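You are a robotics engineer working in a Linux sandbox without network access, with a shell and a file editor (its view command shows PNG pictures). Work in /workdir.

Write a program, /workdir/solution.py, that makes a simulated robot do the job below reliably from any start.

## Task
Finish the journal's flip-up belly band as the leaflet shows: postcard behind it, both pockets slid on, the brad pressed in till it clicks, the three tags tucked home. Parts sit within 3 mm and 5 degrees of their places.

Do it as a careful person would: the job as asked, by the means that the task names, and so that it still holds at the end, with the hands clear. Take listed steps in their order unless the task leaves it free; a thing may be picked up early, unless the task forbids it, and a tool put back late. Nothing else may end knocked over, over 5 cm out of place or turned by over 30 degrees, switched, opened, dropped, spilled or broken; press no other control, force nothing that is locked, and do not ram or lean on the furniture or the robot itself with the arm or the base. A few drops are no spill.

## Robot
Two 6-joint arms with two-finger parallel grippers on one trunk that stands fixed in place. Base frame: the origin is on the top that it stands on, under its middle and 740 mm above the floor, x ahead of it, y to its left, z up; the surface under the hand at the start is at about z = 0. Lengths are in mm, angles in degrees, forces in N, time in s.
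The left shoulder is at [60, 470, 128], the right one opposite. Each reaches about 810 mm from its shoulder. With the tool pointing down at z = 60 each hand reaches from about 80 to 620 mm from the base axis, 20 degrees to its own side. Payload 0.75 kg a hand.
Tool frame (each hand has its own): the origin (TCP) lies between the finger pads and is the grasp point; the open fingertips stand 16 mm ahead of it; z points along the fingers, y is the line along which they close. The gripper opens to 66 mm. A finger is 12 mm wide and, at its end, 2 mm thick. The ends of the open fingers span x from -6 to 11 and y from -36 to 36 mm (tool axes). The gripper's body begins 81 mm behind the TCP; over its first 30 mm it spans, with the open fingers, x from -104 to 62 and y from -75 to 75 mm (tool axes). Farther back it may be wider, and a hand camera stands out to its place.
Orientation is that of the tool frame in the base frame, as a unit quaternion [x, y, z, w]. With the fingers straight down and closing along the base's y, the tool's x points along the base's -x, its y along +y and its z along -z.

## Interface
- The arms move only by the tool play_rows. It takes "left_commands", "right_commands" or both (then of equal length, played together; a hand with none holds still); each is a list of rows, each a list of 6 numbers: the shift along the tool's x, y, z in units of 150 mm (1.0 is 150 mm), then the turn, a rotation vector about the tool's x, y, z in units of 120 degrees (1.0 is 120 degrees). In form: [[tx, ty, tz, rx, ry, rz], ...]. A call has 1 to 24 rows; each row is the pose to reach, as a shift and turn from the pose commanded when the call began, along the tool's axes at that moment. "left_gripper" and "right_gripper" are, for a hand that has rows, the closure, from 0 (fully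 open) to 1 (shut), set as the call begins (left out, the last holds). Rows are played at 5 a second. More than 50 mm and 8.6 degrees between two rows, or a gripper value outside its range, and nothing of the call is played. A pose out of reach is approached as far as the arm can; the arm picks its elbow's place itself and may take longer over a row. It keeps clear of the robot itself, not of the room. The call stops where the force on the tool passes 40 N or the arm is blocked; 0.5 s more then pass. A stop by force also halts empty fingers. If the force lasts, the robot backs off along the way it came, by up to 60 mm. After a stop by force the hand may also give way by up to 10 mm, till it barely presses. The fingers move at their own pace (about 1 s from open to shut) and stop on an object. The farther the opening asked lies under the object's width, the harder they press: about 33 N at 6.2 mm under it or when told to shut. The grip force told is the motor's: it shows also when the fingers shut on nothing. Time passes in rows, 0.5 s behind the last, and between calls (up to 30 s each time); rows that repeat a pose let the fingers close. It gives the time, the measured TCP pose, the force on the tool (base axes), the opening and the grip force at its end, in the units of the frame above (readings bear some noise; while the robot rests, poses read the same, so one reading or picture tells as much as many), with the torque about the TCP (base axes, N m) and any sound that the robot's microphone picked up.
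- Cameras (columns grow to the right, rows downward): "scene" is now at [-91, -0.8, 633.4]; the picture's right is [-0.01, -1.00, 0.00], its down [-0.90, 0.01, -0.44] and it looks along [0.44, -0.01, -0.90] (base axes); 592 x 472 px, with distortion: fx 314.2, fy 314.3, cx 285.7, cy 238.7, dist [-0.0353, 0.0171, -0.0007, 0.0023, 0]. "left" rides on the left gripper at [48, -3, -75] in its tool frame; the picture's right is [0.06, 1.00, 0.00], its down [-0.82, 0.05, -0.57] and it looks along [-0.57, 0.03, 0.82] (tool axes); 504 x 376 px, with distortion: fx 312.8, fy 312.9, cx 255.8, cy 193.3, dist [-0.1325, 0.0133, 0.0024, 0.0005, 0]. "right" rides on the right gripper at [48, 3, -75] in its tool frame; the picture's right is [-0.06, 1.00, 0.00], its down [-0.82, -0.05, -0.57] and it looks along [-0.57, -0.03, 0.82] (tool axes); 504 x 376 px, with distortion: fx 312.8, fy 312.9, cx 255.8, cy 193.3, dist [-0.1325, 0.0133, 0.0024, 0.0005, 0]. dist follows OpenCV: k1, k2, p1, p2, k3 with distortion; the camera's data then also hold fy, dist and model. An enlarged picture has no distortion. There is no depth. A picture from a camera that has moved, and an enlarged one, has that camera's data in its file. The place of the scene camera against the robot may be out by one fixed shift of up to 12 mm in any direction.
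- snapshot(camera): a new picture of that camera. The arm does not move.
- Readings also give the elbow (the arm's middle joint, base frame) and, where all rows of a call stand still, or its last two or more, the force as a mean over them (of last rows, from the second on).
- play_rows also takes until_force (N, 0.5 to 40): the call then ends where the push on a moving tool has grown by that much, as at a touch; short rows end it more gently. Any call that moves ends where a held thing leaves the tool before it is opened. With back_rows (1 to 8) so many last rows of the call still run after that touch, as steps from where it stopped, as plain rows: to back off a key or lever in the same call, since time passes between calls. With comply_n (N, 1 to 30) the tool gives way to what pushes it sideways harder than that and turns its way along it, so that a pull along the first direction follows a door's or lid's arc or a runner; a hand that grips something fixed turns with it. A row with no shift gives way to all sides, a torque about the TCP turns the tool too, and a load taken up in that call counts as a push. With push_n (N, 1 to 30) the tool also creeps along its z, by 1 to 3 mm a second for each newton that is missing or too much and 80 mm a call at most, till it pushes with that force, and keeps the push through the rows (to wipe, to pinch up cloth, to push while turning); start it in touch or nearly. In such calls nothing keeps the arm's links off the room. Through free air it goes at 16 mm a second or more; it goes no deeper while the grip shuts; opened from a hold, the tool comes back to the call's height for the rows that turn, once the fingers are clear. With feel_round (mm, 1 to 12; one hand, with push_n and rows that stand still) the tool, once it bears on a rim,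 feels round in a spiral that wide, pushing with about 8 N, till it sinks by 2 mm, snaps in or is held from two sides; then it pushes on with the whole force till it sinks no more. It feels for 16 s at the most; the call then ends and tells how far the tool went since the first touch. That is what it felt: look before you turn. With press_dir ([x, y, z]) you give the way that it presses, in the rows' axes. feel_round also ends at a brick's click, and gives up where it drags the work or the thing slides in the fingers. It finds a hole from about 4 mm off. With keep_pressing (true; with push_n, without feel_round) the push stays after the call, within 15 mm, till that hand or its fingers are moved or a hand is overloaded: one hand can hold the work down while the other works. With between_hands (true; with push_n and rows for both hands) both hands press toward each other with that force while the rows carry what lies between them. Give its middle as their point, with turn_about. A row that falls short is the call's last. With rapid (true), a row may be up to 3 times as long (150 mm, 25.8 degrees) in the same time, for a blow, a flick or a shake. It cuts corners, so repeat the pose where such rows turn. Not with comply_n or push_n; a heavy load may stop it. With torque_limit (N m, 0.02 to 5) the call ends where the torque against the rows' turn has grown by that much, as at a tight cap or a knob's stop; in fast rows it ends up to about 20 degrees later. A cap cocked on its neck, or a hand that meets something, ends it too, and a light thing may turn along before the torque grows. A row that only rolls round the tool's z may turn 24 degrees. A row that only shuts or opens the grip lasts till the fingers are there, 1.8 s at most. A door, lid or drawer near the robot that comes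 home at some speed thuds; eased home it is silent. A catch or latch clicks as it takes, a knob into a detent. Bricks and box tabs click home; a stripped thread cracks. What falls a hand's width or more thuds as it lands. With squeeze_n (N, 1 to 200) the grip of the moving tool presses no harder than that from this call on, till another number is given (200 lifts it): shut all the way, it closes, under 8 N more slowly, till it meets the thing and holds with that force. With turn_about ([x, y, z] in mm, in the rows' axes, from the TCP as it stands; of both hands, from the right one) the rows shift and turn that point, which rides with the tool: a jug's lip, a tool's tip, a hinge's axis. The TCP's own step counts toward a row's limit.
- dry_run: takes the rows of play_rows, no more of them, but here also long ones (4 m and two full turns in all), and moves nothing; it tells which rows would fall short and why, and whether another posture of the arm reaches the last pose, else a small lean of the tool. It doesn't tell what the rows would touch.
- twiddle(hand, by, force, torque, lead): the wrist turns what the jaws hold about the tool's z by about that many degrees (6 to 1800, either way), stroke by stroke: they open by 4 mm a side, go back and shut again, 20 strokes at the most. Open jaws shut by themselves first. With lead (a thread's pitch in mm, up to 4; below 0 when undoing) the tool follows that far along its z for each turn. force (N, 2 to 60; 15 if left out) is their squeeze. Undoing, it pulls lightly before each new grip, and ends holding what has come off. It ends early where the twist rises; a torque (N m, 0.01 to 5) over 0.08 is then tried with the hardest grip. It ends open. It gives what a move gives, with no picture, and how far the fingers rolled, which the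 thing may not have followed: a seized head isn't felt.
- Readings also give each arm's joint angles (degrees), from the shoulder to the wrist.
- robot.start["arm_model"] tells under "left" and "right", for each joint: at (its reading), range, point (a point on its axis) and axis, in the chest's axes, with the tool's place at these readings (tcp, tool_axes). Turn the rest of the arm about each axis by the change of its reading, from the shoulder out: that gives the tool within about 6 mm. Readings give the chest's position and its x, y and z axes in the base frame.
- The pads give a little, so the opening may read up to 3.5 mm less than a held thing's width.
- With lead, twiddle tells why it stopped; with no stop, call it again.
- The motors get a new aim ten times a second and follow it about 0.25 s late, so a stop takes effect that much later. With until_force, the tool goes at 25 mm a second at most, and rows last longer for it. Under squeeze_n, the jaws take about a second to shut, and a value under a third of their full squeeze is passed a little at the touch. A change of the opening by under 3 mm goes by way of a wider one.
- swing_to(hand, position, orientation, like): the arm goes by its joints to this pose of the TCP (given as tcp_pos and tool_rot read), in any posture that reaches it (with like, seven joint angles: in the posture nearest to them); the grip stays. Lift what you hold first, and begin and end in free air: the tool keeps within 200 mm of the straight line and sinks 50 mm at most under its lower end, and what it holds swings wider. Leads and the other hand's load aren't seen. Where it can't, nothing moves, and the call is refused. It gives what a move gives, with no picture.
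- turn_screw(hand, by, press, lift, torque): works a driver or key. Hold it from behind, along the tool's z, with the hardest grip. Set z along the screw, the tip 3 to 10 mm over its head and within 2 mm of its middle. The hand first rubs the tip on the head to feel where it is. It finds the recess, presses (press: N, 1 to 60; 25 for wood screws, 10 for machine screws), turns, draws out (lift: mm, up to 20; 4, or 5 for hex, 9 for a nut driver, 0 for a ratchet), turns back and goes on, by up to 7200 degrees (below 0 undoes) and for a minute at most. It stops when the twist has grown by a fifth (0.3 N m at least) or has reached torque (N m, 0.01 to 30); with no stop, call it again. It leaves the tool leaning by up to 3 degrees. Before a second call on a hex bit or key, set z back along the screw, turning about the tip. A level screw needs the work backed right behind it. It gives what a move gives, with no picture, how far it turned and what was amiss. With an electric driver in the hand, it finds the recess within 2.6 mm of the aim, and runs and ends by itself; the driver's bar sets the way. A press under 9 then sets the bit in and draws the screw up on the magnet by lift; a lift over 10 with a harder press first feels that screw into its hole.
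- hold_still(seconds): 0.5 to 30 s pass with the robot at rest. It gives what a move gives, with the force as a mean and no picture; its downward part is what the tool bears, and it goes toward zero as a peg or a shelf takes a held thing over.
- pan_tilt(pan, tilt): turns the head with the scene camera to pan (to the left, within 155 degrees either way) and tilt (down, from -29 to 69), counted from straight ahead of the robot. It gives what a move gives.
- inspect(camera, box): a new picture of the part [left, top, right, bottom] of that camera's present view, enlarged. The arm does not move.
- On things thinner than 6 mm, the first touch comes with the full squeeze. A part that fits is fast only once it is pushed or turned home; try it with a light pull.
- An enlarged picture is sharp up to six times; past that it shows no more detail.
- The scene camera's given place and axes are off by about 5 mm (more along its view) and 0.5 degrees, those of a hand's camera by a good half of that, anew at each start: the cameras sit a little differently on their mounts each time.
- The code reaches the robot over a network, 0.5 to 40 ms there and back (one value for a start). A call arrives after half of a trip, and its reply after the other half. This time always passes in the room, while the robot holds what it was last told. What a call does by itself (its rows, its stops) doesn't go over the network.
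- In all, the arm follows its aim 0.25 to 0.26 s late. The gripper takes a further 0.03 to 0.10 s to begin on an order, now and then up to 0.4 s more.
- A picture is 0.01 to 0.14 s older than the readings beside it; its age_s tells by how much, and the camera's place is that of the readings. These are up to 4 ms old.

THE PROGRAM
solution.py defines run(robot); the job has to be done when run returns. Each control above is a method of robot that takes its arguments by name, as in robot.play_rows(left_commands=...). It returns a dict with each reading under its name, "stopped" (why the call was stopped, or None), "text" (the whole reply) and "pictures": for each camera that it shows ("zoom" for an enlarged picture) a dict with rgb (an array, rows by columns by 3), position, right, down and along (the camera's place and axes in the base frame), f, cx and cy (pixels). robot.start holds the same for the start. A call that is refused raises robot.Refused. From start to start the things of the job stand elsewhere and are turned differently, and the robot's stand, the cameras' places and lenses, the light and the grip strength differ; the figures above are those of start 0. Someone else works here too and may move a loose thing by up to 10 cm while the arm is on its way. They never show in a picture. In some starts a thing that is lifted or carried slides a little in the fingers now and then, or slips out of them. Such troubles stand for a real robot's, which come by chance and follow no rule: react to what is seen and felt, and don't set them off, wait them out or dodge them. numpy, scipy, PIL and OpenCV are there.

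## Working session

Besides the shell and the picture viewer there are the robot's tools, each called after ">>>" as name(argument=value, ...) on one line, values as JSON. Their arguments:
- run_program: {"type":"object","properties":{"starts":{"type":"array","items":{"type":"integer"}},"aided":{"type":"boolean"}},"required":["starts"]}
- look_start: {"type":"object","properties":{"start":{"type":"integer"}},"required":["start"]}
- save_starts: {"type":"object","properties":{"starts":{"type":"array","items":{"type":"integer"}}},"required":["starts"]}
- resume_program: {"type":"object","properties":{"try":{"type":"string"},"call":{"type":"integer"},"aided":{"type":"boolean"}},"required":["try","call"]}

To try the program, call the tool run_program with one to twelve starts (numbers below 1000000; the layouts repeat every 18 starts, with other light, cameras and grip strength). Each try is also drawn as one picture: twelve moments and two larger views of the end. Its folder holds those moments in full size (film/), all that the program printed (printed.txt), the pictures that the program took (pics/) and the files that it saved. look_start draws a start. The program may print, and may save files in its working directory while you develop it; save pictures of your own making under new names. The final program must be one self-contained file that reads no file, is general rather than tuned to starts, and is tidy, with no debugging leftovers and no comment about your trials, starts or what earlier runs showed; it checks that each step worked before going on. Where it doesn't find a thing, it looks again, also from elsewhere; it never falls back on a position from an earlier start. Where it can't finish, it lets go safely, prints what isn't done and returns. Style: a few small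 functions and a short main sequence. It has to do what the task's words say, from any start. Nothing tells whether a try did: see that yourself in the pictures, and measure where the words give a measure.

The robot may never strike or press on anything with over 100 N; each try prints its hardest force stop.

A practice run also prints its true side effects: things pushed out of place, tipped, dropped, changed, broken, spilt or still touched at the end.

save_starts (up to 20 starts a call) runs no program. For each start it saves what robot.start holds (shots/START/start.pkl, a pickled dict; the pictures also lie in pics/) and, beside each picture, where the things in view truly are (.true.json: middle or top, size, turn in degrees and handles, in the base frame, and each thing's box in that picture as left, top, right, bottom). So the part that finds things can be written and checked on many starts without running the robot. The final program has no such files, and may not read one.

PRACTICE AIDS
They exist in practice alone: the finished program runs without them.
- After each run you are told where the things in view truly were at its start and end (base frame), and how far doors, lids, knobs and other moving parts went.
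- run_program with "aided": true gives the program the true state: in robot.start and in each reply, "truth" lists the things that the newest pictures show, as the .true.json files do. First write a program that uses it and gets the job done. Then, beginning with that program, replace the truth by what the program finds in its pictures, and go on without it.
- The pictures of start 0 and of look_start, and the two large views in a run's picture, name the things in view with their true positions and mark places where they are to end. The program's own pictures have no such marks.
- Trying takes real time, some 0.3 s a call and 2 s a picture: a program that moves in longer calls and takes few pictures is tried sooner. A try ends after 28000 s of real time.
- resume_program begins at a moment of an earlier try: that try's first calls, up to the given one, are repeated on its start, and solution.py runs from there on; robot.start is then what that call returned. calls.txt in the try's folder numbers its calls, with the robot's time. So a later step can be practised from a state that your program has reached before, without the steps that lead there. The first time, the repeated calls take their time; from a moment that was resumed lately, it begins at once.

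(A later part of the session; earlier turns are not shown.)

```bash
cd /workdir/src; cat a_geo.py b_vis.py c_shapes.py
```

```text
import collections
import contextlib
import copy
import itertools
import re

import cv2
import numpy as np
from numpy.linalg import inv, norm
from scipy.optimize import least_squares
from scipy.spatial.transform import Rotation


class Trouble(Exception):
    """A step has not worked; the message says how."""


# ---------------------------------------------------------------- poses (4 x 4, mm)

def pose(p=(0, 0, 0), R=np.eye(3)):
    T = np.eye(4)
    T[:3, :3], T[:3, 3] = R, p
    return T


def rot(vector):
    return Rotation.from_rotvec(vector).as_matrix()


def at(x=0, y=0, z=0, yaw=0, pitch=0, roll=0):
    return pose((x, y, z), Rotation.from_euler('ZYX', [yaw, pitch, roll], degrees=True).as_matrix())


def apply(T, points):
    return np.asarray(points) @ T[:3, :3].T + T[:3, 3]


def twist(A, B):
    """The shift and the turn (rad), in the outer axes, that take pose A to pose B."""
    return np.r_[B[:3, 3] - A[:3, 3], Rotation.from_matrix(B[:3, :3] @ A[:3, :3].T).as_rotvec()]


def distance(A, B, radius=0):
    """How far apart two poses are, a turn counting by its arc at this radius."""
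    return norm(twist(A, B) * np.repeat([1, radius], 3))


def moved(T, by):
    return pose(T[:3, 3] + by[:3], rot(by[3:]) @ T[:3, :3])


def raised(T, by):
    return at(z=by) @ T


def spun(T, heading):
    """A pose spun about its own z axis till its y axis lies square to a heading (degrees)."""
    x = np.cross(at(yaw=heading)[:3, 1], T[:3, 2])
    return pose(T[:3, 3], np.c_[x / norm(x), np.cross(T[:3, 2], x / norm(x)), T[:3, 2]])


def yaw_of(T):
    return np.degrees(np.arctan2(T[1, 0], T[0, 0]))


def tilt_of(T):
    return np.degrees(np.arccos(np.clip(T[2, 2], -1, 1)))


def spread(xy, z, tilt, yaw):
    """Covariance of a pose from its standard deviations in mm and degrees."""
    return np.diag(np.r_[xy, xy, z, np.radians([tilt, tilt, yaw])] ** 2)


# ---------------------------------------------------------------- seeing

class Camera:
    """One of the robot's cameras."""

    def __init__(self, robot, name):
        self.robot, self.name, self.lens = robot, name, robot.start['pictures'][name]

    def picture(self, place, points, margin):
        """An enlarged picture of these points and a margin (mm) round them, the camera being at place."""
        d = apply(inv(place), np.atleast_2d(points))
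        d[:, 2] = np.maximum(d[:, 2], 30)
        rays = np.clip(d[:, :2] / d[:, 2:], -1, 1)
        pixels = self.lens['f'] * rays * (1 + self.lens['dist'][0] * (rays ** 2).sum(1, keepdims=True))
        size = np.array(self.lens['rgb'].shape[1::-1])
        pad = self.lens['f'] * margin / np.median(d[:, 2])
        low, high = (np.clip(p + [self.lens['cx'], self.lens['cy']], 0, size)
                     for p in (pixels.min(0) - pad, pixels.max(0) + pad))
        half = size / 2 * np.clip(((high - low) / size).max(), 1 / 6, 1)
        middle = np.clip((low + high) / 2, half, size - half)
        reply = self.robot.inspect(camera=self.name, box=np.r_[middle - half, middle + half].tolist())
        return Picture(reply['pictures']['zoom'], place)


def camera_place(data):
    return pose(data['position'], Rotation.from_matrix(np.c_[data['right'], data['down'], data['along']]).as_matrix())


class Picture:
    """An undistorted picture, kept as log colours so that light and colour cast cancel at edges."""

    def __init__(self, data, camera):
        self.log = np.log(cv2.GaussianBlur(data['rgb'].astype(np.float32), (0, 0), 0.6) + 12)
        self.f, self.centre, self.camera = data['f'], np.array([data['cx'], data['cy']]), camera

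    def pixels(self, points):
        d = apply(inv(self.camera), points)
        return self.centre + self.f * d[..., :2] / np.maximum(d[..., 2:], 1)

    def sample(self, pixels):
        flat = pixels.reshape(len(pixels), -1, 2).astype(np.float32)
        colours = cv2.remap(self.log, flat, None, cv2.INTER_LINEAR, borderValue=(np.nan,) * 3)
        return colours.reshape(*pixels.shape[:-1], 3)

    def plan(self, T, cell, n):
        """The xy plane of a pose as seen square on, in n by n cells of so many mm."""
        x, y = np.meshgrid(*[(np.arange(3 * n) - 3 * n // 2) * cell / 3] * 2)
        fine = self.sample(self.pixels(apply(T, np.dstack([x, y, 0 * x]))))
        return cv2.resize(fine, (n, n), interpolation=cv2.INTER_AREA)

    def without(self, *bodies):
        """The same picture with the convex hulls of these sets of points blanked."""
        other = copy.copy(self)
        other.log = self.log.copy()
        for points in bodies:
            hull = cv2.convexHull(np.int32(np.clip(self.pixels(points), -9999, 9999)))
            cv2.fillConvexPoly(other.log, hull, (np.nan,) * 3)
            cv2.polylines(other.log, [hull], True, (np.nan,) * 3, 4)
        return other


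def silhouette(shape, T, eye):
    """The ends of a shape's edge pieces as seen from eye: the lower edge where a side face shows."""
    a, b, up = apply(T, shape[:, :3]), apply(T, shape[:, 3:6]), T[:3, 2]
    facing = (np.cross(b - a, up) * (eye - a)).sum(1) > 0
    drop = np.outer((facing == (up @ (eye - T[:3, 3]) > 0)) * shape[:, 6], up)
    return a - drop, b - drop


def search(picture, shape, T, reach, turn):
    """Slide and turn a shape in its plane, by up to reach (mm) and turn (degrees); best pose and score."""
    size = norm(shape[:, :2], axis=1).max()
    cell, top, eye = max(size / 20, reach / 200), T[2, 3] + np.median(shape[:, 2]), picture.camera[:3, 3]
    shifts, margin = int(reach / cell) + 1, int((size + 20) / cell)
    plan, slopes = picture.plan(at(*T[:2, 3], top), cell, 2 * (shifts + margin) + 1), {}
    for key in set(map(tuple, shape[:, 7:])):
        gy, gx = np.nan_to_num(np.gradient(cv2.GaussianBlur(plan @ np.float32(key), (3, 3), 0.5)))
        slopes[key] = np.array([gx, gy]) / (np.hypot(gx, gy) + 0.04)
    best, pieces = (-1, T), shape[::len(shape) // 70 + 1]
    for yaw in np.arange(-turn, turn + 1, 4):
        U = moved(T, np.r_[0, 0, 0, 0, 0, np.radians(yaw)])
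        a, b = (eye + (p - eye) * (top - eye[2]) / (p[:, 2:] - eye[2]) for p in silhouette(pieces, U, eye))
        cells = np.clip(np.round(((a + b) / 2 - T[:3, 3]) / cell), -margin, margin).astype(int) + margin
        along = np.float32((b - a) / norm(b - a, axis=1, keepdims=True))
        score = 0
        for (i, j, _), (dx, dy, _), key in zip(cells, along, pieces[:, 7:]):
            gx, gy = slopes[tuple(key)][:, j:j + 2 * shifts + 1, i:i + 2 * shifts + 1]
            score = score + dx * gy - dy * gx
        j, i = np.unravel_index(score.argmax(), score.shape)
        if score[j, i] / len(pieces) > best[0]:
            best = score[j, i] / len(pieces), at((i - shifts) * cell, (j - shifts) * cell) @ U
    return best[::-1]


def spot(picture, key, T, reach):
    """Slide a pose in its plane, by up to reach (mm), onto the small patch that stands out most in a colour key."""
    cells = int(reach / 1.5) + 5
    strength = picture.plan(T, 1.5, 2 * cells + 1) @ np.float32(key)
    glint, small, large = (cv2.getStructuringElement(cv2.MORPH_ELLIPSE, (n, n)) for n in (5, 7, 15))
    patches = cv2.morphologyEx(np.nan_to_num(strength, nan=-9), cv2.MORPH_CLOSE, glint)
    patches = cv2.blur(cv2.erode(patches, small), (3, 3))
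    patches -= cv2.morphologyEx(np.nan_to_num(strength, nan=9), cv2.MORPH_OPEN, large)
    j, i = np.unravel_index(patches.argmax(), patches.shape)
    return T @ at((i - cells) * 1.5, (j - cells) * 1.5)


def meeting(pictures, points):
    """Where the lines of sight to a point in each picture meet, and the nearest point to that on each line."""
    rays = np.array(points) - [picture.camera[:3, 3] for picture in pictures]
    across = np.array([np.eye(3) - 0.98 * np.outer(ray, ray) / (ray @ ray) for ray in rays])
    middle = np.linalg.solve(across.sum(0), np.einsum('nij,nj->i', across, points))
    return middle, [middle + A @ (point - middle) for A, point in zip(across, points)]


def on_sight_line(picture, T, expected):
    """Slide a pose along its line of sight till it is nearest to the expected one, heights counting double."""
    ray, weights = T[:3, 3] - picture.camera[:3, 3], np.array([1, 1, 4])
    return pose(ray * (weights * ray @ (expected - T)[:3, 3]) / (weights * ray @ ray)) @ T


def find_edges(picture, shape, T, reach):
    """For each edge piece in view: its middle, the plane through the camera in which the picture
    shows its edge (normal and offset), how clear that edge is, and the size of a pixel there."""
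    eye, axes = picture.camera[:3, 3], picture.camera[:3, :3]
    shape = shape(apply(inv(T), eye)) if callable(shape) else shape
    a, b = silhouette(shape, T, eye)
    pa, pb = picture.pixels(a), picture.pixels(b)
    shown = np.isfinite(picture.sample(np.stack([pa, pb], axis=1))).all((1, 2))
    if not shown.any():
        return np.zeros((0, 9))
    middle, pa, pb, key = (a + b)[shown] / 2, pa[shown], pb[shown], shape[shown, 7:]
    out = (pb - pa)[:, ::-1] * [-1, 1] / norm(pb - pa, axis=1, keepdims=True)
    out *= np.sign(T[:3, 2] @ (eye - T[:3, 3]))
    pixel = (middle - eye) @ axes[:, 2] / picture.f
    radius = np.clip(reach / pixel, 1.5, 60)
    k = np.arange(-radius.max() - 2, radius.max() + 2, 0.5)
    strip = pa[:, None] + np.linspace(0, 1, 7)[:, None] * (pb - pa)[:, None]
    profile = np.median(picture.sample(strip[:, :, None] + k[:, None] * out[:, None, None]), axis=1)
    step, k = np.nan_to_num(profile[:, :-4] - profile[:, 4:]), k[2:-2]
    strength = np.maximum((step * key[:, None]).sum(2), 0)
    near = np.maximum(1 - 0.6 * (k / radius[:, None]) ** 2, 0) * (abs(k) <= radius[:, None])
    peaks = (strength[:, 1:-1] >= np.maximum(strength[:, :-2], strength[:, 2:])) * (strength * near)[:, 1:-1]
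    i = peaks.argmax(1) + 1
    left, peak, right = (strength[np.arange(len(i)), i + d] for d in (-1, 0, 1))
    offset = k[i] + 0.25 * np.clip((right - left) / (2 * peak - left - right + 1e-6), -1, 1)
    found = (pa + pb) / 2 + offset[:, None] * out - picture.centre
    normal = np.c_[out, -(found * out).sum(1) / picture.f] @ axes.T
    return np.c_[middle, normal, normal @ eye, np.clip(peaks.max(1) / 0.06, 0, 1) ** 2, pixel]


def fit(pictures, shape, T, doubt, reach):
    """Fit a shape's pose to the edges in pictures, from pose T with covariance doubt.
    Returns the pose and its support: the share of the edges in view that bear it out."""
    start, firmness = T, inv(doubt)
    for r in np.geomspace(reach, min(reach, 0.5), 5):
        edges = np.vstack([find_edges(p, shape, T, r) for p in pictures])
        if len(edges) < 6:
            return start, 0
        points, normal, offset, clear, pixel = apply(inv(T), edges[:, :3]), edges[:, 3:6], *edges[:, 6:].T
        noise = np.hypot(0.08, 0.4 * pixel)
        for slack in np.geomspace(0.7, 0.25, 5) * r:
            arms = points @ T[:3, :3].T
            miss = offset - ((arms + T[:3, 3]) * normal).sum(1)
            J = np.c_[normal, np.cross(arms, normal)]
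            width = np.hypot(slack, 2 * noise)
            weight = clear / (1 + (miss / width) ** 2) ** 2 / (0.5 * width) ** 2
            information = firmness + J.T @ (weight[:, None] * J)
            T = moved(T, np.linalg.solve(information, J.T @ (weight * miss) + firmness @ twist(T, start)))
    return T, np.mean(clear * (abs(miss) < width))


def refit(picture, shape, T, doubt, reach, enough=0.7):
    """Fit a shape's pose, and again with more freedom while its support is poor."""
    best = T, 0
    for loose in (1, 2.5, 5):
        found, support = fit([picture], shape, T, doubt * loose ** 2, reach * loose ** 0.8)
        if loose > 1:
            found, support = fit([picture], shape, found, doubt * loose, 2)
        if support > best[1] + 0.1:
            best = found, support
        if best[1] > enough:
            break
    return best


def refit_thick(picture, shape, T, doubt):
    """Fit a thick thing from several starts, as its lower edges may be taken for its upper ones."""
    best = T, 0
    for x, y in (0, 0), (5, 0), (0, 5), (-5, 0), (0, -5):
        best = max(best, refit(picture, shape, at(x, y) @ T, doubt, 9), key=lambda found: found[1])
        if best[1] > 0.84:
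            break
    return best


# How a flat part may lie, on its stand, the page, another part or the table: height, tilt and way of the tilt.
LIES = [(z, 0, 0) for z in (15, 22, 30, 0)] + [(z, tilt, way) for z, tilt, step in (
    (9, 10, 90), (19, 10, 90), (29, 10, 90), (14, 28, 45), (28, 28, 90)) for way in range(0, 360, step)]


def locate(picture, shape, T):
    """Fit a flat part that shows about where T does, however it lies."""
    eye, best = picture.camera[:3, 3], (T, 0)
    for z, tilt, way in LIES:
        middle = eye + (T[:3, 3] - eye) * (z - eye[2]) / (T[2, 3] - eye[2])
        guess, _ = search(picture, shape, at(*middle, yaw_of(T) + way, tilt) @ at(yaw=-way), 16, 16)
        guess, _ = fit([picture], shape, guess, spread(4, 0.5 + tilt / 8, 0.3 + tilt / 4, 3), 4)
        found, support = fit([picture], shape, guess, spread(2, 1, 1 + tilt / 8, 2), 2)
        if support > best[1] + 0.04:
            best = found, support
        if best[1] > 0.78:
            break
    return best


# ---------------------------------------------------------------- the things' outlines

# Colour keys: weights of log red, green and blue that are higher on a thing than around it.
YELLOW, MAGENTA, BLUE, GREEN = (.5, .5, -1), (.5, -1.2, .7), (-1, 0, 1), (-1, 1, 0)
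KRAFT, PALE, BRIGHT, DARK = (.4, .3, -1), (-.2, -.1, .7), (.15, .15, .15), (-.15, -.15, -.15)
BRASS, CREAM, WINE = (.3, .45, -.95), (-1.2, 1.2, .5), (.5, -1.3, .6)


def outline(corners, top, thickness, key, step=4):
    """Edge pieces of a counter-clockwise polygon; each row: both ends, the thickness, the colour key."""
    rows = []
    for a, b in zip(corners, np.roll(corners, -1, axis=0)):
        cuts = np.linspace(a, b, int(norm(b - a) / step) + 2)
        rows += [np.r_[p, top, q, top, thickness, key] for p, q in zip(cuts, cuts[1:])]
    return np.array(rows)


def box(x0, x1, y0, y1):
    return np.array([(x0, y0), (x1, y0), (x1, y1), (x0, y1)])


def circle(x, y, radius, n=20):
    angles = np.linspace(0, 2 * np.pi, n, endpoint=False)
    return np.c_[np.cos(angles), np.sin(angles)] * radius * (1 + 3.3 / n ** 2) + (x, y)


def mirrored(half):
    return np.array(half + [(x, -y, *z) for x, y, *z in half[::-1]], float)


def placed(shape, T):
    return np.c_[apply(T, shape[:, :3]), apply(T, shape[:, 3:6]), shape[:, 6:]]


def card(corners, key, button_x, button_key, thickness=1.6):
    return np.vstack([outline(corners, 1.6, thickness, key), outline(circle(button_x, 0, 7.4), 10.6, 9, button_key)])


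def pocket(key):
    body, lip = outline(box(-29, 19, -28, 28), 10, 10, KRAFT), outline(box(19, 29, -28, 28), 5.8, 5.8, KRAFT)
    walls = np.vstack([body, lip])
    return np.vstack([outline(box(-28.5, 18.5, -27.5, 27.5), 10, 0, key, 3),
                      walls[(walls[:, 0] != 19) | (walls[:, 3] != 19)]])


def fingertips(half_opening):
    """The outline of both fingertips in the hand's frame, as the hand's camera sees them."""
    one = np.array([(-6.9, 5.8, 10), (-4.9, 1.6, 0), (-4.9, -0.2, 0), (5.1, -0.2, 0), (7.9, 0.6, 10)])
    rows = []
    for corners in (one + (0, half_opening, 0), ((one + (0, half_opening, 0)) * (1, -1, 1))[::-1]):
        for a, b in zip(corners, corners[1:]):
            cuts = np.linspace(a, b, 5)
            rows += [np.r_[p, q, 0, DARK] for p, q in zip(cuts, cuts[1:])]
    return np.array(rows)


def rings(*sizes):
    return np.array([(x, y, z) for radius, z in sizes for x, y in circle(0, 0, radius, 24)])


# The brad's frame: the middle of its head, z away from the pin.
HEAD, PIN = rings((7.94, -4), (7.94, 4), (5, 7)), rings((1.2, -14), (2, -13), (2, -10), (2, -7), (2, -4))


def brad(eye):
    """The brad's outline as seen from a point in its own frame."""
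    across = np.linalg.svd(eye[None])[2][1:]
    across[0] *= np.sign(np.cross(*across) @ eye * eye[2])

    def flat(points):
        return np.float32(points @ across.T / (1 - points @ eye / (eye @ eye))[..., None])
    rows = []
    for part, other, step in ((HEAD, PIN, 2.5), (PIN, HEAD, 1.2)):
        corners, cover = part[cv2.convexHull(flat(part), returnPoints=False).ravel()], cv2.convexHull(flat(other))
        for a, b in zip(corners, np.roll(corners, -1, axis=0)):
            cuts = np.linspace(a, b, int(norm(b - a) / step) + 2)
            rows += [np.r_[p, q, 0, BRASS] for p, q in zip(cuts, cuts[1:]) if norm(flat(p) - flat(q)) > 0.6
                     and cv2.pointPolygonTest(cover, flat((p + q) / 2).tolist(), False) < 0]
    return np.array(rows)


def body(shape, T):
    """Points whose hull is about the space that a shape takes up."""
    if shape is brad:
        return apply(T, np.vstack([HEAD, PIN]))
    return apply(T, np.vstack([shape[:, :3], shape[:, :3] - shape[:, 6:7] * (0, 0, 1)]))


FINGER = np.array([[(-5, 0, 0), (5, 0, 0), (-5, 2, 0), (-20, 33, 75), (26, 5, 75), (26, 60, 60)],
                   [(-22, 3, 60), (-23.5, 20, 60), (-23.5, 60, 60), (-20, 33, 75), (26, 5, 75), (26, 60, 60)]])
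GRIPPER = mirrored([(104, 22, 104), (116, 22, 127), (30, 75, 100), (-30, 75, 100), (-50, 8, 85), (-59, 8, 95)])
TAG = mirrored([(37.85, 11.4), (27.9, 21.35), (-34.9, 21.35), (-37.85, 18.4)])
SHAPES = {
    'postcard': card(box(-52, 52, -35, 35), YELLOW, -42, DARK),
    'rose pocket': pocket(MAGENTA),
    'blue pocket': pocket(BLUE),
    'kraft tag': card(TAG, YELLOW, 28, PALE),
    'striped tag': card(TAG * 0.995, CREAM, 28, (-.9, .6, 0), 0),
    'dotted tag': card(TAG, WINE, 28, YELLOW),
    'brad': brad,
    'board': outline(box(-105, 105, -125, 125), 8, 0, BRIGHT, 8),
    'journal': np.vstack([outline(box(3.55, 116.5, -114, 114), 22, 0, PALE, 6),
                          outline(box(-116.5, -3.55, -114, 114), 22, 0, BRIGHT, 6),
                          outline(box(-89.8, -42.8, -87.5, -32.5), 26.2, 0, GREEN)]),
}
GREEN_POCKET = at(-71.3, -60, 16.2, 180)
SHAPES['green pocket'] = placed(SHAPES['journal'], inv(GREEN_POCKET))
LID = np.c_[box(-29, 19, -28, 28), [10] * 4]
BAND = placed(outline(mirrored([(112, 6), (100.5, 13.8), (-106, 13.8)]), 28.3, 1.6, YELLOW), at(60, yaw=-90))
```

```bash
cd /workdir/src; cat d_arm.py e_task.py
```

```text
# ---------------------------------------------------------------- an arm

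# The hand's frame in the tool's: between the fingertips, z up the fingers, the camera on its -x side.
TIP = pose((3.6, 0, 16), np.diag([-1., 1, -1]))
JOINTS = [0, 1, 3, 4, 5, 6]


class Arm:
    """An arm with its hand camera. Its soft joints are led through their friction and steered by the
    readings; the readings' own errors (offset, shift) and the camera's place (eye) are calibrated."""

    def __init__(self, robot, side, sounds):
        self.robot, self.side, self.sounds, self.camera = robot, side, sounds, Camera(robot, side)
        self.sign = 1 if side == 'right' else -1
        model, chest = robot.start['arm_model'][side], np.array(robot.start['chest position'])
        self.zero, self.range = np.radians(model['at'])[JOINTS], np.radians(model['range'])[JOINTS]
        self.points, self.axes = np.array(model['point'])[JOINTS] + chest, np.array(model['axis'])[JOINTS]
        self.home = pose(model['tcp'] + chest, Rotation.from_matrix(np.transpose(model['tool_axes'])).as_matrix())
        self.offset, self.shift, self.bias = np.zeros(6), np.zeros(3), np.zeros(6)
        self.read(robot.start)
        self.aim, self.unsure = self.q - np.radians([0, 0.4, 0, 0, 0, 0]) * max(self.stretch(self.q), 0), False
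        self.eye = inv(self.chain(self.q)[0] @ TIP) @ camera_place(robot.start['pictures'][side])

    def chain(self, q):
        """The tool's pose and Jacobian at joint angles q."""
        T, axes, points = np.eye(4), [], []
        for axis, point, angle in zip(self.axes, self.points, q - self.zero):
            axes.append(T[:3, :3] @ axis)
            points.append(apply(T, point))
            R = rot(axis / norm(axis) * angle)
            T = T @ pose(point - R @ point, R)
        T = T @ self.home
        return T, np.vstack([np.cross(axes, T[:3, 3] - points).T, np.transpose(axes)])

    def read(self, reply):
        q = np.radians(reply[self.side + '_joint angles'])[JOINTS]
        T, J = self.chain(q)
        miss = reply[self.side + '_tcp_pos'] - T[:3, 3]
        self.q = q + J[:3].T @ np.linalg.solve(J[:3] @ J[:3].T + 2e4 * np.eye(3), miss)
        self.opening, self.grasp = reply[self.side + '_grip_width'], reply[self.side + '_grip_force']
        self.sounds += re.findall('snap|click|pop', str(reply.get('heard')))

    @property
    def hand(self):
        return pose(self.shift) @ self.chain(self.q + self.offset)[0] @ TIP

    def angles(self, hand, q=None):
        """The joint readings at which the hand has this pose, or None if it is out of reach."""
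        goal = pose(-self.shift) @ hand @ inv(TIP)
        if q is None:
            roll = (self.bearing(goal) - yaw_of(hand) + 180) % 360 - 180
            q = np.radians([self.sign * self.bearing(goal), 17, 92, 0, 69, self.sign * roll])
        for _ in range(40):
            T, J = self.chain(q + self.offset)
            change = np.linalg.solve(J, twist(T, goal))
            q = q + change / max(1, abs(change).max() / 0.3)
            if abs(change).max() < 1e-6:
                inside = (q > self.range[:, 0] + 0.04).all() and (q < self.range[:, 1] - 0.04).all()
                return q if inside and q[2] > np.radians(22) else None
        return None

    def reaches(self, *hands):
        """Whether the arm takes all these hand poses with ease."""
        return all(q is not None and q[2] > np.radians(42) and q[4] > np.radians(14) and abs(q[5]) < np.radians(160)
                   for q in map(self.angles, hands))

    def bearing(self, T):
        return np.degrees(np.arctan2(*(T[:2, 3] - self.points[0, :2])[::-1]))

    def stretch(self, q):
        """How far out the wrist is: about 0 at half the reach, 1.5 at the full one."""
        return (norm(apply(self.chain(q)[0], (0, 0, -200))[:2] - self.points[0, :2]) - 320) / 170

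    def lead(self, goal, q):
        """The command that takes the joints from q to goal against sag and friction."""
        sag = np.radians([0, -0.37 - 0.55 * self.stretch(goal), 0, 0, 0, 0])
        friction = np.radians([0.13, 0.9 + 0.22 * self.stretch(goal), 0.33, 0.12, 0.12, 0.15])
        return goal + sag + self.bias + friction * np.clip((goal - q) / np.radians(0.1), -1, 1)

    def play(self, commands, **options):
        """Send joint commands as rows, with more put in where a row would be too long."""
        commands = [q for a, b in zip([self.aim, *commands], commands)
                    for q in np.linspace(a, b, int(distance(self.chain(a)[0], self.chain(b)[0], 330) / 47) + 2)[1:]]
        for first in range(0, len(commands), 24):
            start = inv(self.chain(self.aim)[0])
            rows = [twist(np.eye(4), start @ self.chain(q)[0]) / np.repeat([150, np.radians(120)], 3)
                    for q in commands[first:first + 24]]
            try:
                reply = self.robot.play_rows(**{self.side + '_commands': np.array(rows).tolist()}, **options)
            except self.robot.Refused as refusal:
                raise Trouble(f'the {self.side} arm refused a move: {refusal}') from refusal
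            self.read(reply)
            self.aim = commands[first:first + 24][-1]
            if reply['stopped'] or 'out of reach' in reply['text']:
                self.aim, self.unsure = self.q, True
                raise Trouble(f"the {self.side} arm was stopped ({reply['stopped'] or 'out of reach'})")
        return reply

    def path(self, goal, stride, turn, swing=None):
        """Joint angles along the straight way to a hand pose. Where the shortest turn is beyond the wrist,
        the hand turns as it would if each joint went evenly through its swing."""
        start, path = self.hand, [self.q]
        way = twist(start, goal)
        n = int(max(norm(way[:3]) / stride, np.degrees(norm(way[3:] if swing is None else 1.2 * swing)) / turn)) + 1
        for i in range(1, n + 1):
            hand = moved(start, way * i / n)
            if swing is not None:
                hand[:3, :3] = (self.chain(self.q + self.offset + swing * i / n)[0] @ TIP)[:3, :3]
            path.append(self.angles(hand, path[-1]))
            if swing is None and (path[-1] is None or path[-1][4] < 0.1):
                end = self.angles(goal)
                if end is not None and end[4] > 0.1:
                    return self.path(goal, stride, turn, end - self.q)
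            if path[-1] is None:
                raise Trouble(f'the {self.side} hand cannot reach {goal[:3, 3].round()}')
        return path

    def move(self, goal, stride=22, learn=0):
        """Go straight in one call."""
        path = self.path(goal, stride, 5)
        self.bias[:3] *= 0.5
        commands = [self.lead(q, before) for before, q in zip(path, path[1:])]
        self.play(commands + commands[-1:])
        # A stop resets the robot's command; where the arm gets to in free air tells what it is now.
        self.aim, self.unsure = self.aim + (1 if self.unsure else learn) * (self.q - path[-1]), False

    def hop(self, goal, height=75, stride=22):
        """Rise to a height, cross over and come down to goal."""
        if distance(self.hand, goal, 100) < 6:
            return
        height = max(height, goal[2, 3])
        if self.hand[2, 3] < height - 5:
            self.move(raised(self.hand, height - self.hand[2, 3]))
        self.move(raised(goal, height - goal[2, 3]), stride, learn=0.2)
        if height > goal[2, 3] + 1:
            self.move(goal, learn=0.2)

    def step(self, q, learn):
        way = self.chain(q)[0][:3, 3] - self.chain(self.q)[0][:3, 3]
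        self.play([self.lead(q, self.q)] * 2)
        miss = self.chain(q)[0][:3, 3] - self.chain(self.q)[0][:3, 3]
        if norm(miss) > (5.5 if learn and miss @ way > 0 else 8) + 1.5 * self.stretch(q):
            self.unsure, self.bias = norm(miss) > 13, np.zeros(6)
            raise Trouble(f'the {self.side} hand has met something')
        self.bias = np.clip(self.bias + learn * np.clip(q - self.q, -0.004, 0.004), -0.02, 0.02)

    def glide(self, goal, within=0.5, stride=5, patience=6, learn=0.4):
        """Go straight in short steps, then settle till the hand is within so many mm."""
        path = self.path(goal, stride, 2)
        for q in path[1:]:
            self.step(q, learn)
        for _ in range(patience):
            if norm(twist(self.hand, goal) * [0.7, 0.7, 1, 30, 30, 30]) < within:
                break
            self.step(path[-1], learn)

    def lean(self, goal, within=0.7, stride=5, patience=0):
        """Glide towards a pose that may lie in a contact; the soft joints keep the push light."""
        self.glide(goal, within, stride, patience, learn=0)

    def grip(self, opening, squeeze=200):
        """Set the opening (mm); 0 shuts the fingers with that squeeze (N)."""
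        for _ in range(6):
            before = self.opening
            self.play([self.aim] * 2, squeeze_n=squeeze, **{self.side + '_gripper': 1 - opening / 66})
            if abs(self.opening - opening) < 1 or self.grasp > min(squeeze, 20) / 2 and before - self.opening < 1:
                break

    def picture(self, points, margin):
        """A picture of these points from the hand's camera, with the fingers blanked."""
        hand, finger = self.hand, FINGER + (0, self.opening / 2, 0)
        picture = self.camera.picture(hand @ self.eye, points, margin)
        return picture.without(*apply(hand, finger), *apply(hand, finger * (1, -1, 1)))


# ---------------------------------------------------------------- the job's measures

def on_band(v, lift=0):
    """A pocket's pose on the band, the band being lifted by so many degrees."""
    return at(60, 106, 27.5, roll=-lift) @ at(0, v - 106, -2.9)


# The parts in the leaflet's order: what each goes on or into, and its place there.
# The journal's frame has x across the pages and y up them; a pocket's has x towards its mouth.
PAGE, MOUTH, TUCKED = 22, -140.5, at(14, 0, 5.8)
HOMES = {
    'postcard': ('journal', at(60, 5, PAGE)),
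    'rose pocket': ('journal', on_band(50)),
    'blue pocket': ('journal', on_band(-40)),
    'brad': ('journal', at(60, -94, 32.3)),
    'kraft tag': ('rose pocket', TUCKED),
    'striped tag': ('blue pocket', TUCKED),
    'dotted tag': ('green pocket', TUCKED),
    'green pocket': ('journal', GREEN_POCKET),
}
ON_BAND = ('rose pocket', 'blue pocket')
LEANS = 0, -10, -20, -30
LEAFLET = np.c_[box(400, 900, -90, 900), [PAGE] * 4]  # the part of the table that it may stand on or hide
ROUGHLY, LEVEL, FLAT = spread(4, 4, 1, 2), spread(2, 0.4, 0.3, 1.5), spread(2, 2, 0.03, 2)
PARKED = {'left': at(190, 400, 250, yaw=-30), 'right': at(190, -430, 250, yaw=30)}


class Desk:
    """The robot and what it knows of the things."""

    def __init__(self, robot):
        self.robot, self.scene = robot, Camera(robot, 'scene')
        self.sounds = []                            # those of the brad's catch, as it takes or lets go
        self.left, self.right = Arm(robot, 'left', self.sounds), Arm(robot, 'right', self.sounds)
        self.outlook = None                         # the scene camera's place
        self.where = {}                             # poses as last seen
        self.laid = {'green pocket': GREEN_POCKET}  # poses of started parts, on what they go on or into
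        self.hold = None                            # the part that is in a hand
        self.tried = collections.defaultdict(list)  # grasps that were tried on a part since it was last held
        self.folded = False

    def has_clicked(self):
        return bool(self.sounds) and self.sounds[-1] != 'pop'

    def follow_journal(self):
        for name, (base, _) in [('green pocket', HOMES['green pocket']), *HOMES.items()]:
            if name in self.laid:
                self.where[name] = self.where[base] @ self.laid[name]

    def seat(self, name):
        """The pose to steer a part by. A pocket slides along the band, so its tag must lead it back to its place."""
        base = HOMES[name][0]
        astray = (inv(self.where[base]) @ self.where['journal'] @ HOMES[base][1])[1, 3] if base in ON_BAND else 0
        lead = astray + 2 * np.sign(astray) if abs(astray) > 1.2 else astray / 2  # a tag has 2 mm of play each way
        return self.where[base] @ at(0, np.clip(lead, -6, 6))

    def misplacement(self, name):
        """How far a started part is off its place, and so its pocket if it has one (mm; 1.5 degrees count as 1)."""
        base, place = HOMES[name]
        offs = [inv(place) @ self.laid[name]]
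        if base in ON_BAND:
            pocket_off = inv(HOMES[base][1]) @ self.laid[base]
            offs += [pocket_off, inv(place) @ pocket_off @ self.laid[name]]
        return max(max(norm(off[:2, 3]), abs(yaw_of(off)) / 1.5) for off in offs)

    def covers(self, name, T):
        """What may hide some of the postcard or of a tag that lies at T."""
        base, place = HOMES.get(name, (None, None))
        if not name.endswith(('card', 'tag')) or base not in ('journal', *self.laid):
            return []
        off = inv(self.where[base] @ place) @ T
        x, y, z = off[:3, 3]
        if abs(x) > (80 if name == 'postcard' else 46) or abs(y) > 15 or z > 12 or abs(yaw_of(off)) > 25:
            return []
        if name != 'postcard':
            return [apply(self.where[base], LID)]
        above = [body(SHAPES[other], self.where[other]) for other in self.laid if other not in (name, 'green pocket')]
        return above + [body(BAND, self.where['journal'])] if self.folded else []


# ---------------------------------------------------------------- finding things

def look_for(desk, name, camera, place, doubt=spread(5, 0.5, 0.3, 3)):
    """Seek a thing about its last place, then on its own side, then all over the table; None if it isn't there."""
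    shape, height, best = SHAPES[name], 15 if name in HOMES else 0, (None, 0.55)
    areas = [(at(270, 70 if name == 'journal' else -200, height), 170, 180), (at(270, -20, height), 380, 180)]
    if name in desk.where:
        areas.insert(0, (at(*desk.where[name][:2, 3], height, yaw_of(desk.where[name])), 110, 24))
    for middle, reach, turn in areas:
        wide = camera.picture(place, middle[:3, 3], reach * 0.8 + norm(shape[:, :2], axis=1).max())
        for _ in range(3):
            T, _ = search(wide, shape, middle, reach, turn)
            close = camera.picture(place, body(shape, T), 30).without(*desk.covers(name, T))
            found = locate(close, shape, T) if name in HOMES else refit_thick(close, shape, T, doubt)
            best = max(best, found, key=lambda x: x[1])
            if best[1] > 0.72:
                return best[0]
            wide = wide.without(0.8 * body(shape, T) + 0.2 * T[:3, 3])
        if best[1] > 0.66:
            break
    return best[0]


def survey(desk, name):
    """Find a thing with the scene camera or, failing that, with a hand's camera from high up."""
    T = look_for(desk, name, desk.scene, desk.outlook)
    for arm in (desk.right, desk.left):
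        if T is None:
< truncated lines 286-356 >
...best, (pose(meeting(pictures, middles)[0]) @ turned, support), key=lambda x: x[1])
    return best


def study_brad(desk, T, buttons):
    """Fit the brad to two low views of a spot, from the hand on that side."""
    arm, other = (desk.right, desk.left) if T[1, 3] < 70 else (desk.left, desk.right)
    park(other)
    hands = [at(*T[:2, 3], 55, arm.bearing(T) + turn) @ at(-35, pitch=lean)
             for lean in (-35, -50) for turn in range(-60, 61, 15)]
    hands, pictures, spots = [hand for hand in hands if is_clear(desk, hand) and arm.reaches(hand)], [], []
    if not is_over_journal(desk, T[:3, 3], -8):  # the journal hides what lies close beside it
        hands = [hand for hand in hands if not is_over_journal(desk, (3 * T + hand @ arm.eye)[:3, 3] / 4)] or hands
    for side in (min, max) if hands else ():
        with contextlib.suppress(Trouble):
            arm.hop(side(hands, key=lambda hand: round(yaw_of(inv(at(yaw=arm.bearing(T))) @ hand))))
        spots.append(spot(arm.picture(T[:3, 3], 50).without(*buttons), BRASS, T, 26)[:3, 3])
        pictures.append(arm.picture(spots[-1], 22).without(*buttons))
    return fit_brad(pictures, spots) if hands else (None, 0)


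def find_brad(desk):
    """Study the most brass-coloured spots in turn, other than the buttons and the leaflet's pictures;
    first where it was last, then about the journal and the board, then all over the table."""
    for name in ('board', 'dotted tag'):
        survey(desk, name)
    hiding = [body(SHAPES[name][-20:], T) for name, T in desk.where.items() if name.endswith(('card', 'tag'))]
    buttons, areas = list(hiding), [(250, -140, 220), (250, -170, 380), (250, -140, 220), (250, 50, 380)]
    if 'brad' in desk.where:
        areas.insert(0, (*desk.where.pop('brad')[:2, 3], 15))
    for x, y, reach in areas:
        table = at(x, y, 17)
        picture = desk.scene.picture(desk.outlook, apply(table, rings((1.1 * reach, 0))), 0)
        T = spot(picture.without(*hiding, LEAFLET), BRASS, table, reach)
        found, support = study_brad(desk, T, buttons)
        if support > 0.7 or support > 0.55 and distance(found, desk.where['journal'] @ HOMES['brad'][1]) < 5:
            return found
        hiding.append(apply(T, rings((14, 0))))
        park(desk.left)
        park(desk.right)
    raise Trouble('the brad is not to be seen')


def free_stand(desk):
    """The postcard's stand, at the board's near end."""
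    board = at(*desk.where['board'][:2, 3], 15, yaw_of(desk.where['board']))
    return min((board @ at(yaw=yaw) @ at(-30, -82) for yaw in (0, 180)), key=lambda T: T[0, 3])


def band_is_down(desk):
    J = desk.where['journal']
    picture = desk.scene.picture(desk.outlook, body(BAND, J), 15)
    desk.folded = bool(fit([picture], BAND, J, spread(1.5, 0.3, 0.1, 0.7), 3)[1] > 0.5)
    return desk.folded


def band_angle(desk):
    """How far the band stands open (degrees), by its free end; 0 if that doesn't show above the page."""
    end, angles = BAND[BAND[:, 1] < -85], np.arange(64, 130, 1.5)
    poses = [desk.where['journal'] @ on_band(0, angle) @ inv(on_band(0)) for angle in angles]
    picture = desk.scene.picture(desk.outlook, np.vstack([body(end, T) for T in poses]), 10)
    supports = [fit([picture], end, T, spread(3, 3, 0.1, 0.7), 4)[1] for T in poses]
    return angles[np.argmax(supports)] if max(supports) > 0.55 else 0


# ---------------------------------------------------------------- getting ready

def calibrate_eye(arm):
    """Find where the camera sits on the hand, from the open fingertips."""
    tips, hand = fingertips(33), arm.hand
    pictures = [arm.camera.picture(hand @ arm.eye, apply(hand, (0, y, 3)), 16) for y in (-33, 33)]
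    T = hand
    for reach in (6, 1.5):
        T, support = fit(pictures, tips, T, spread(3, 3, 0.01, 0.01), reach)
    if support < 0.5:
        raise Trouble(f'the {arm.side} camera does not show the fingertips')
    arm.eye = inv(T) @ hand @ arm.eye


def sight_journal(desk, arm):
    """The hand's true pose, from a view of the whole journal; the hand may lean some degrees off."""
    J, hand, shape = desk.where['journal'], arm.hand, SHAPES['journal']
    picture, best = arm.picture(body(shape, J), 60), (0, None)
    for lean in [(0, 0)] + [(4 * np.cos(a), 4 * np.sin(a)) for a in np.arange(6) * np.pi / 3]:
        guess = moved(hand, np.radians([0, 0, 0, *lean, 0]))
        picture.camera = guess @ arm.eye
        T, _ = search(picture, shape, J, 45, 8)
        T, _ = fit([picture], shape, T, spread(8, 10, 4, 3), 12)
        T, support = fit([picture], shape, T, spread(3, 5, 2, 2), 2)
        best = max(best, (support, J @ inv(T) @ guess), key=lambda x: x[0])
        if support > 0.75:
            break
    return best[1] if best[0] > 0.6 and distance(hand, best[1]) < 35 else None


def calibrate(desk, arm):
    """Find the errors of an arm's joint readings, from views of the journal."""
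    sights, J = [], desk.where['journal']
    arm.offset, arm.shift = np.zeros(6), np.zeros(3)
    for u, v, z, yaw, pitch in [(60, -70, 150, 45, 0), (90, -30, 110, 90, -15), (60, -100, 90, 0, 0)]:
        goal = J @ at(arm.sign * u, v, z, 90 + arm.sign * yaw, pitch)
        if arm.angles(goal) is None or goal[0, 3] < 100:
            continue
        arm.move(goal)
        arm.glide(goal, within=2, patience=3)
        if not sights:
            calibrate_eye(arm)
        true = sight_journal(desk, arm)
        if true is None:
            continue
        sights.append((arm.q, true))

        def misses(x):
            off = [twist(pose(x[6:]) @ arm.chain(q + x[:6])[0] @ TIP, T) for q, T in sights]
            return np.r_[(off / np.repeat([0.6, 0.003], 3)).ravel(),
                         x / np.r_[np.radians([0.7, 0.6, 0.7, 2.3, 2, 2.6]), 8, 8, 3]]
        x = least_squares(misses, np.zeros(9), loss='soft_l1').x
        arm.offset, arm.shift = x[:6], x[6:]
    park(arm)
    if norm((survey(desk, 'journal') - J)[:2, 3]) > 4:
        raise Trouble('the journal has been moved')
    if not sights:
        raise Trouble(f'the {arm.side} camera does not show the journal')


def swing_away(arm):
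    """Take a hand out of the way by the joints, shoulder first, so that it rises over the standing band."""
    arm.play(np.linspace(arm.q - np.radians([0, 12, 0, 0, 0, 0]), arm.angles(PARKED[arm.side]), 24))
    arm.move(PARKED[arm.side])


def park(arm):
    """Take a hand out of the way, straight if it can."""
    if distance(arm.hand, PARKED[arm.side]) > 40:
        try:
            if arm.hand[2, 3] < 70:
                arm.move(raised(arm.hand, 75 - arm.hand[2, 3]))
            arm.move(PARKED[arm.side])
        except Trouble:
            swing_away(arm)


def get_ready(desk):
    """Take both hands out of the way and level the scene camera on the journal."""
    for arm in (desk.left, desk.right):
        swing_away(arm)
    desk.robot.pan_tilt(pan=0, tilt=58)
    desk.outlook = camera_place(desk.robot.snapshot(camera='scene')['pictures']['scene'])
    J = look_for(desk, 'journal', desk.scene, desk.outlook, spread(5, 15, 1, 3))
    if J is None:
        raise Trouble('the journal is not to be seen')
    desk.where['journal'] = at(*J[:2, 3], 0, yaw_of(J))
    desk.outlook = desk.where['journal'] @ inv(J) @ desk.outlook
    desk.follow_journal()
    for name in set(SHAPES) - {'journal', 'green pocket', 'brad'}:
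        T = look_for(desk, name, desk.scene, desk.outlook)
        if T is not None:
            desk.where[name] = T


def lead_on_trunk(J, lean):
    """How far ahead of the trunk the wrist is as a hand with this lean threads a pocket on the journal at J."""
    return apply(J @ on_band(MOUTH - 10) @ at(yaw=90, pitch=lean), (0, 0, 216))[0]


def is_handy(desk, J):
    """Whether the right hand reaches all along the band of a journal at J, and gets between it and the trunk."""
    return apply(J, (60, -100, 0))[1] < 75 and any(
        lead_on_trunk(J, lean) > 90 and desk.right.reaches(J @ at(55, 55, 52, 90, lean)) for lean in LEANS[:3])


def push_journal(desk, heading, way):
    """Push the journal by the middle of an edge with the left hand's shut fingers, leaning away from the trunk."""
    arm, J = desk.left, desk.where['journal']
    start, end = (at(*apply(J @ at(yaw=heading), (x, 0, 12)), -118, -33) for x in (-140, way - 122))
    arm.grip(0)
    arm.hop(raised(start, 30), 100)
    picture = desk.scene.picture(desk.outlook, body(SHAPES['journal'], J), 10)
    if fit([picture], SHAPES['journal'], J, spread(1, 0.1, 0.1, 0.5), 2)[1] > 0.25:  # it is still there
        arm.move(start)
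        arm.move(end, stride=4)
        arm.move(pose((start - end)[:3, 3] / 5) @ arm.hand)
    park(arm)
    arm.grip(66)


def make_room(desk):
    """Ease the journal to the right or away from the trunk, as little as will make it handy."""
    for _ in range(6):
        J, pushes = survey(desk, 'journal'), sorted(itertools.product(range(0, 130, 5), repeat=2), key=norm)
        u, v = next((push for push in pushes if is_handy(desk, J @ at(*push))), (0, 0))
        if u == v == 0:
            return
        push_journal(desk, 0 if u > v else 90, max(u, v) + 6)
    raise Trouble('the journal is out of reach')


# ---------------------------------------------------------------- holding a part

class Hold:
    """A part in a hand; grasp is the pose on it that the hand was meant to take."""

    def __init__(self, desk, arm, name, grasp):
        self.desk, self.arm, self.name, self.origin = desk, arm, name, desk.where[name]
        x, _, z = (inv(arm.hand) @ self.origin @ grasp)[:3, 3]
        self.inhand = at(x, 0, z) @ inv(grasp)

    @property
    def pose(self):
        return self.arm.hand @ self.inhand

    def hand_for(self, goal):
        return goal @ inv(self.inhand)

    def body(self):
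        return body(SHAPES[self.name], self.pose)

    def check(self):
        """Measure how the part sits in the fingers."""
        if self.arm.opening < 1 or self.arm.grasp < 4:
            raise Trouble(f'the {self.name} is not in the fingers')
        covers = self.desk.covers(self.name, self.pose)
        picture = self.arm.picture(self.body(), 8).without(*covers)
        doubt = spread(1.5, 0.3, 0.05, 2) if covers else spread(1.5, 1.5, 2, 2)
        if self.name == 'brad':  # it can only turn between the pads, and that shows only from its side
            eye, axis = apply(inv(self.inhand), self.arm.eye[:3, 3]), self.arm.hand[:3, 1]
            doubt[3:, 3:] *= 1e-4
            doubt[3:, 3:] += np.radians(2) ** 2 * np.outer(axis, axis) * (norm(eye[:2]) > 0.6 * abs(eye[2]))
        T, support = refit(picture, SHAPES[self.name], self.pose, doubt, 3, enough=0.6)
        if support < 0.4:
            raise Trouble(f'the {self.name} sits badly in the fingers')
        self.inhand = inv(self.arm.hand) @ (on_sight_line(picture, T, self.pose) if self.name == 'brad' else T)

    def sight(self, **view):
        """Measure the part in the fingers, then what it goes on or into; returns the pose of that."""
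        self.check()
        base, hiding = HOMES[self.name][0], self.body()
        if self.name == 'postcard' and self.pose[2, 3] < PAGE + 12:  # this low it hides too much of the journal
            return self.desk.where[base]
        view['doubt'] = FLAT  # too few of the journal's edges show past the hand to tell its tilt
        if base != 'journal':
            P = self.desk.where[base]
            view = dict(doubt=LEVEL, near=apply(P, LID * (1.5, 1.5, 1)))
            hiding = apply(P, np.maximum(apply(inv(P), hiding), (22, -np.inf, -np.inf)))
        return observe(self.desk, self.arm, base, [hiding], **view)

    def lift(self):
        """Take the part up; a tag that may be caught in its pocket is drawn out first."""
        if self.name.endswith('tag') and self.desk.covers(self.name, self.pose):
            P = self.desk.where[HOMES[self.name][0]]
            self.arm.move(pose(P[:3, 0] * (64 - (inv(P) @ self.pose)[0, 3])) @ self.arm.hand, stride=5)
        self.arm.lean(raised(self.arm.hand, 12), stride=4.1)
        self.arm.move(raised(self.arm.hand, 12))
        self.check()

    def carry(self, goal):
        """Carry the part just over what lies on its way, so that it would neither fall nor roll far."""
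        points, hand = body(SHAPES[self.name], goal), self.hand_for(goal)
        others = np.vstack([body(SHAPES[name], T) for name, T in self.desk.where.items() if name != self.name])
        gaps = norm(others[:, None, :2] - np.linspace(self.pose[:2, 3], goal[:2, 3], 40), axis=2).min(1)
        top = others[gaps < norm(points - goal[:3, 3], axis=1).max() + 10, 2].max(initial=31)
        self.arm.hop(hand, hand[2, 3] + top + 9 - points[:, 2].min(), 8 if self.name == 'brad' else 18)

    def release(self):
        self.desk.where[self.name], self.desk.hold = self.pose, None
        self.arm.grip(min(self.arm.opening + 14, 66))
        self.arm.move(raised(self.arm.hand, 25), stride=6)
        self.arm.grip(66)

    def set_down(self, goal):
        self.carry(raised(goal, 10))
        self.check()
        self.arm.glide(self.hand_for(raised(goal, 4)), within=1)
        self.arm.lean(self.hand_for(raised(goal, 0.5)))
        self.release()


def opening_for(name):
    return 66 if name in ON_BAND else 28


def has_room(desk, name, hand):
    """Whether the fingers, open for a part, keep off the table and the other things, and have not failed there."""
    profile = (6.5, 0, 0), (6.5, 4, 0), (10, 8, 10), (13, 13, 20), (16, 17, 32)
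    tips = apply(hand, mirrored([(side * x, opening_for(name) / 2 + y, z) for x, y, z in profile for side in (-1, 1)]))
    if tips[:, 2].min() < 0 or any(distance(hand, other, 40) < 10 for other in desk.tried[name]):
        return False
    for other in set(desk.where) - {name, 'brad', 'green pocket'}:
        shape, points = SHAPES[other], apply(inv(desk.where[other]), tips)
        inside = (abs(points[:, :2]) < shape[:, :2].max(0) + 3).all(1)
        if (inside & (points[:, 2] < np.median(shape[:, 2]) - 2.5)).any():
            return False
    return True


def look_at(desk, arm, name, grasp):
    """Hold the open hand over a part and measure it."""
    desk.tried[name].append(desk.where[name] @ grasp)
    arm.hop(desk.where[name] @ grasp @ at(z=50))
    return observe(desk, arm, name, doubt=ROUGHLY)


def take(desk, arm, name, grasp):
    """Close the hand on a part that it has looked at."""
    arm.move(desk.where[name] @ grasp @ at(z=18))
    goal = observe(desk, arm, name, doubt=FLAT if name in desk.laid else spread(2, 2, 1, 2)) @ grasp
    arm.grip(opening_for(name))
    arm.glide(goal @ at(z=10), within=1.2)
    arm.glide(goal @ at(z=3), within=0.8)
    arm.lean(goal, patience=2)
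    if (inv(goal) @ arm.hand)[2, 3] > 3:
        raise Trouble(f'the fingers do not get down to the {name}')
    desk.tried[name].clear()
    desk.hold = Hold(desk, arm, name, grasp)
    arm.grip(0, 200 if name == 'brad' else 12 if name in ON_BAND else 15)
    return desk.hold
```

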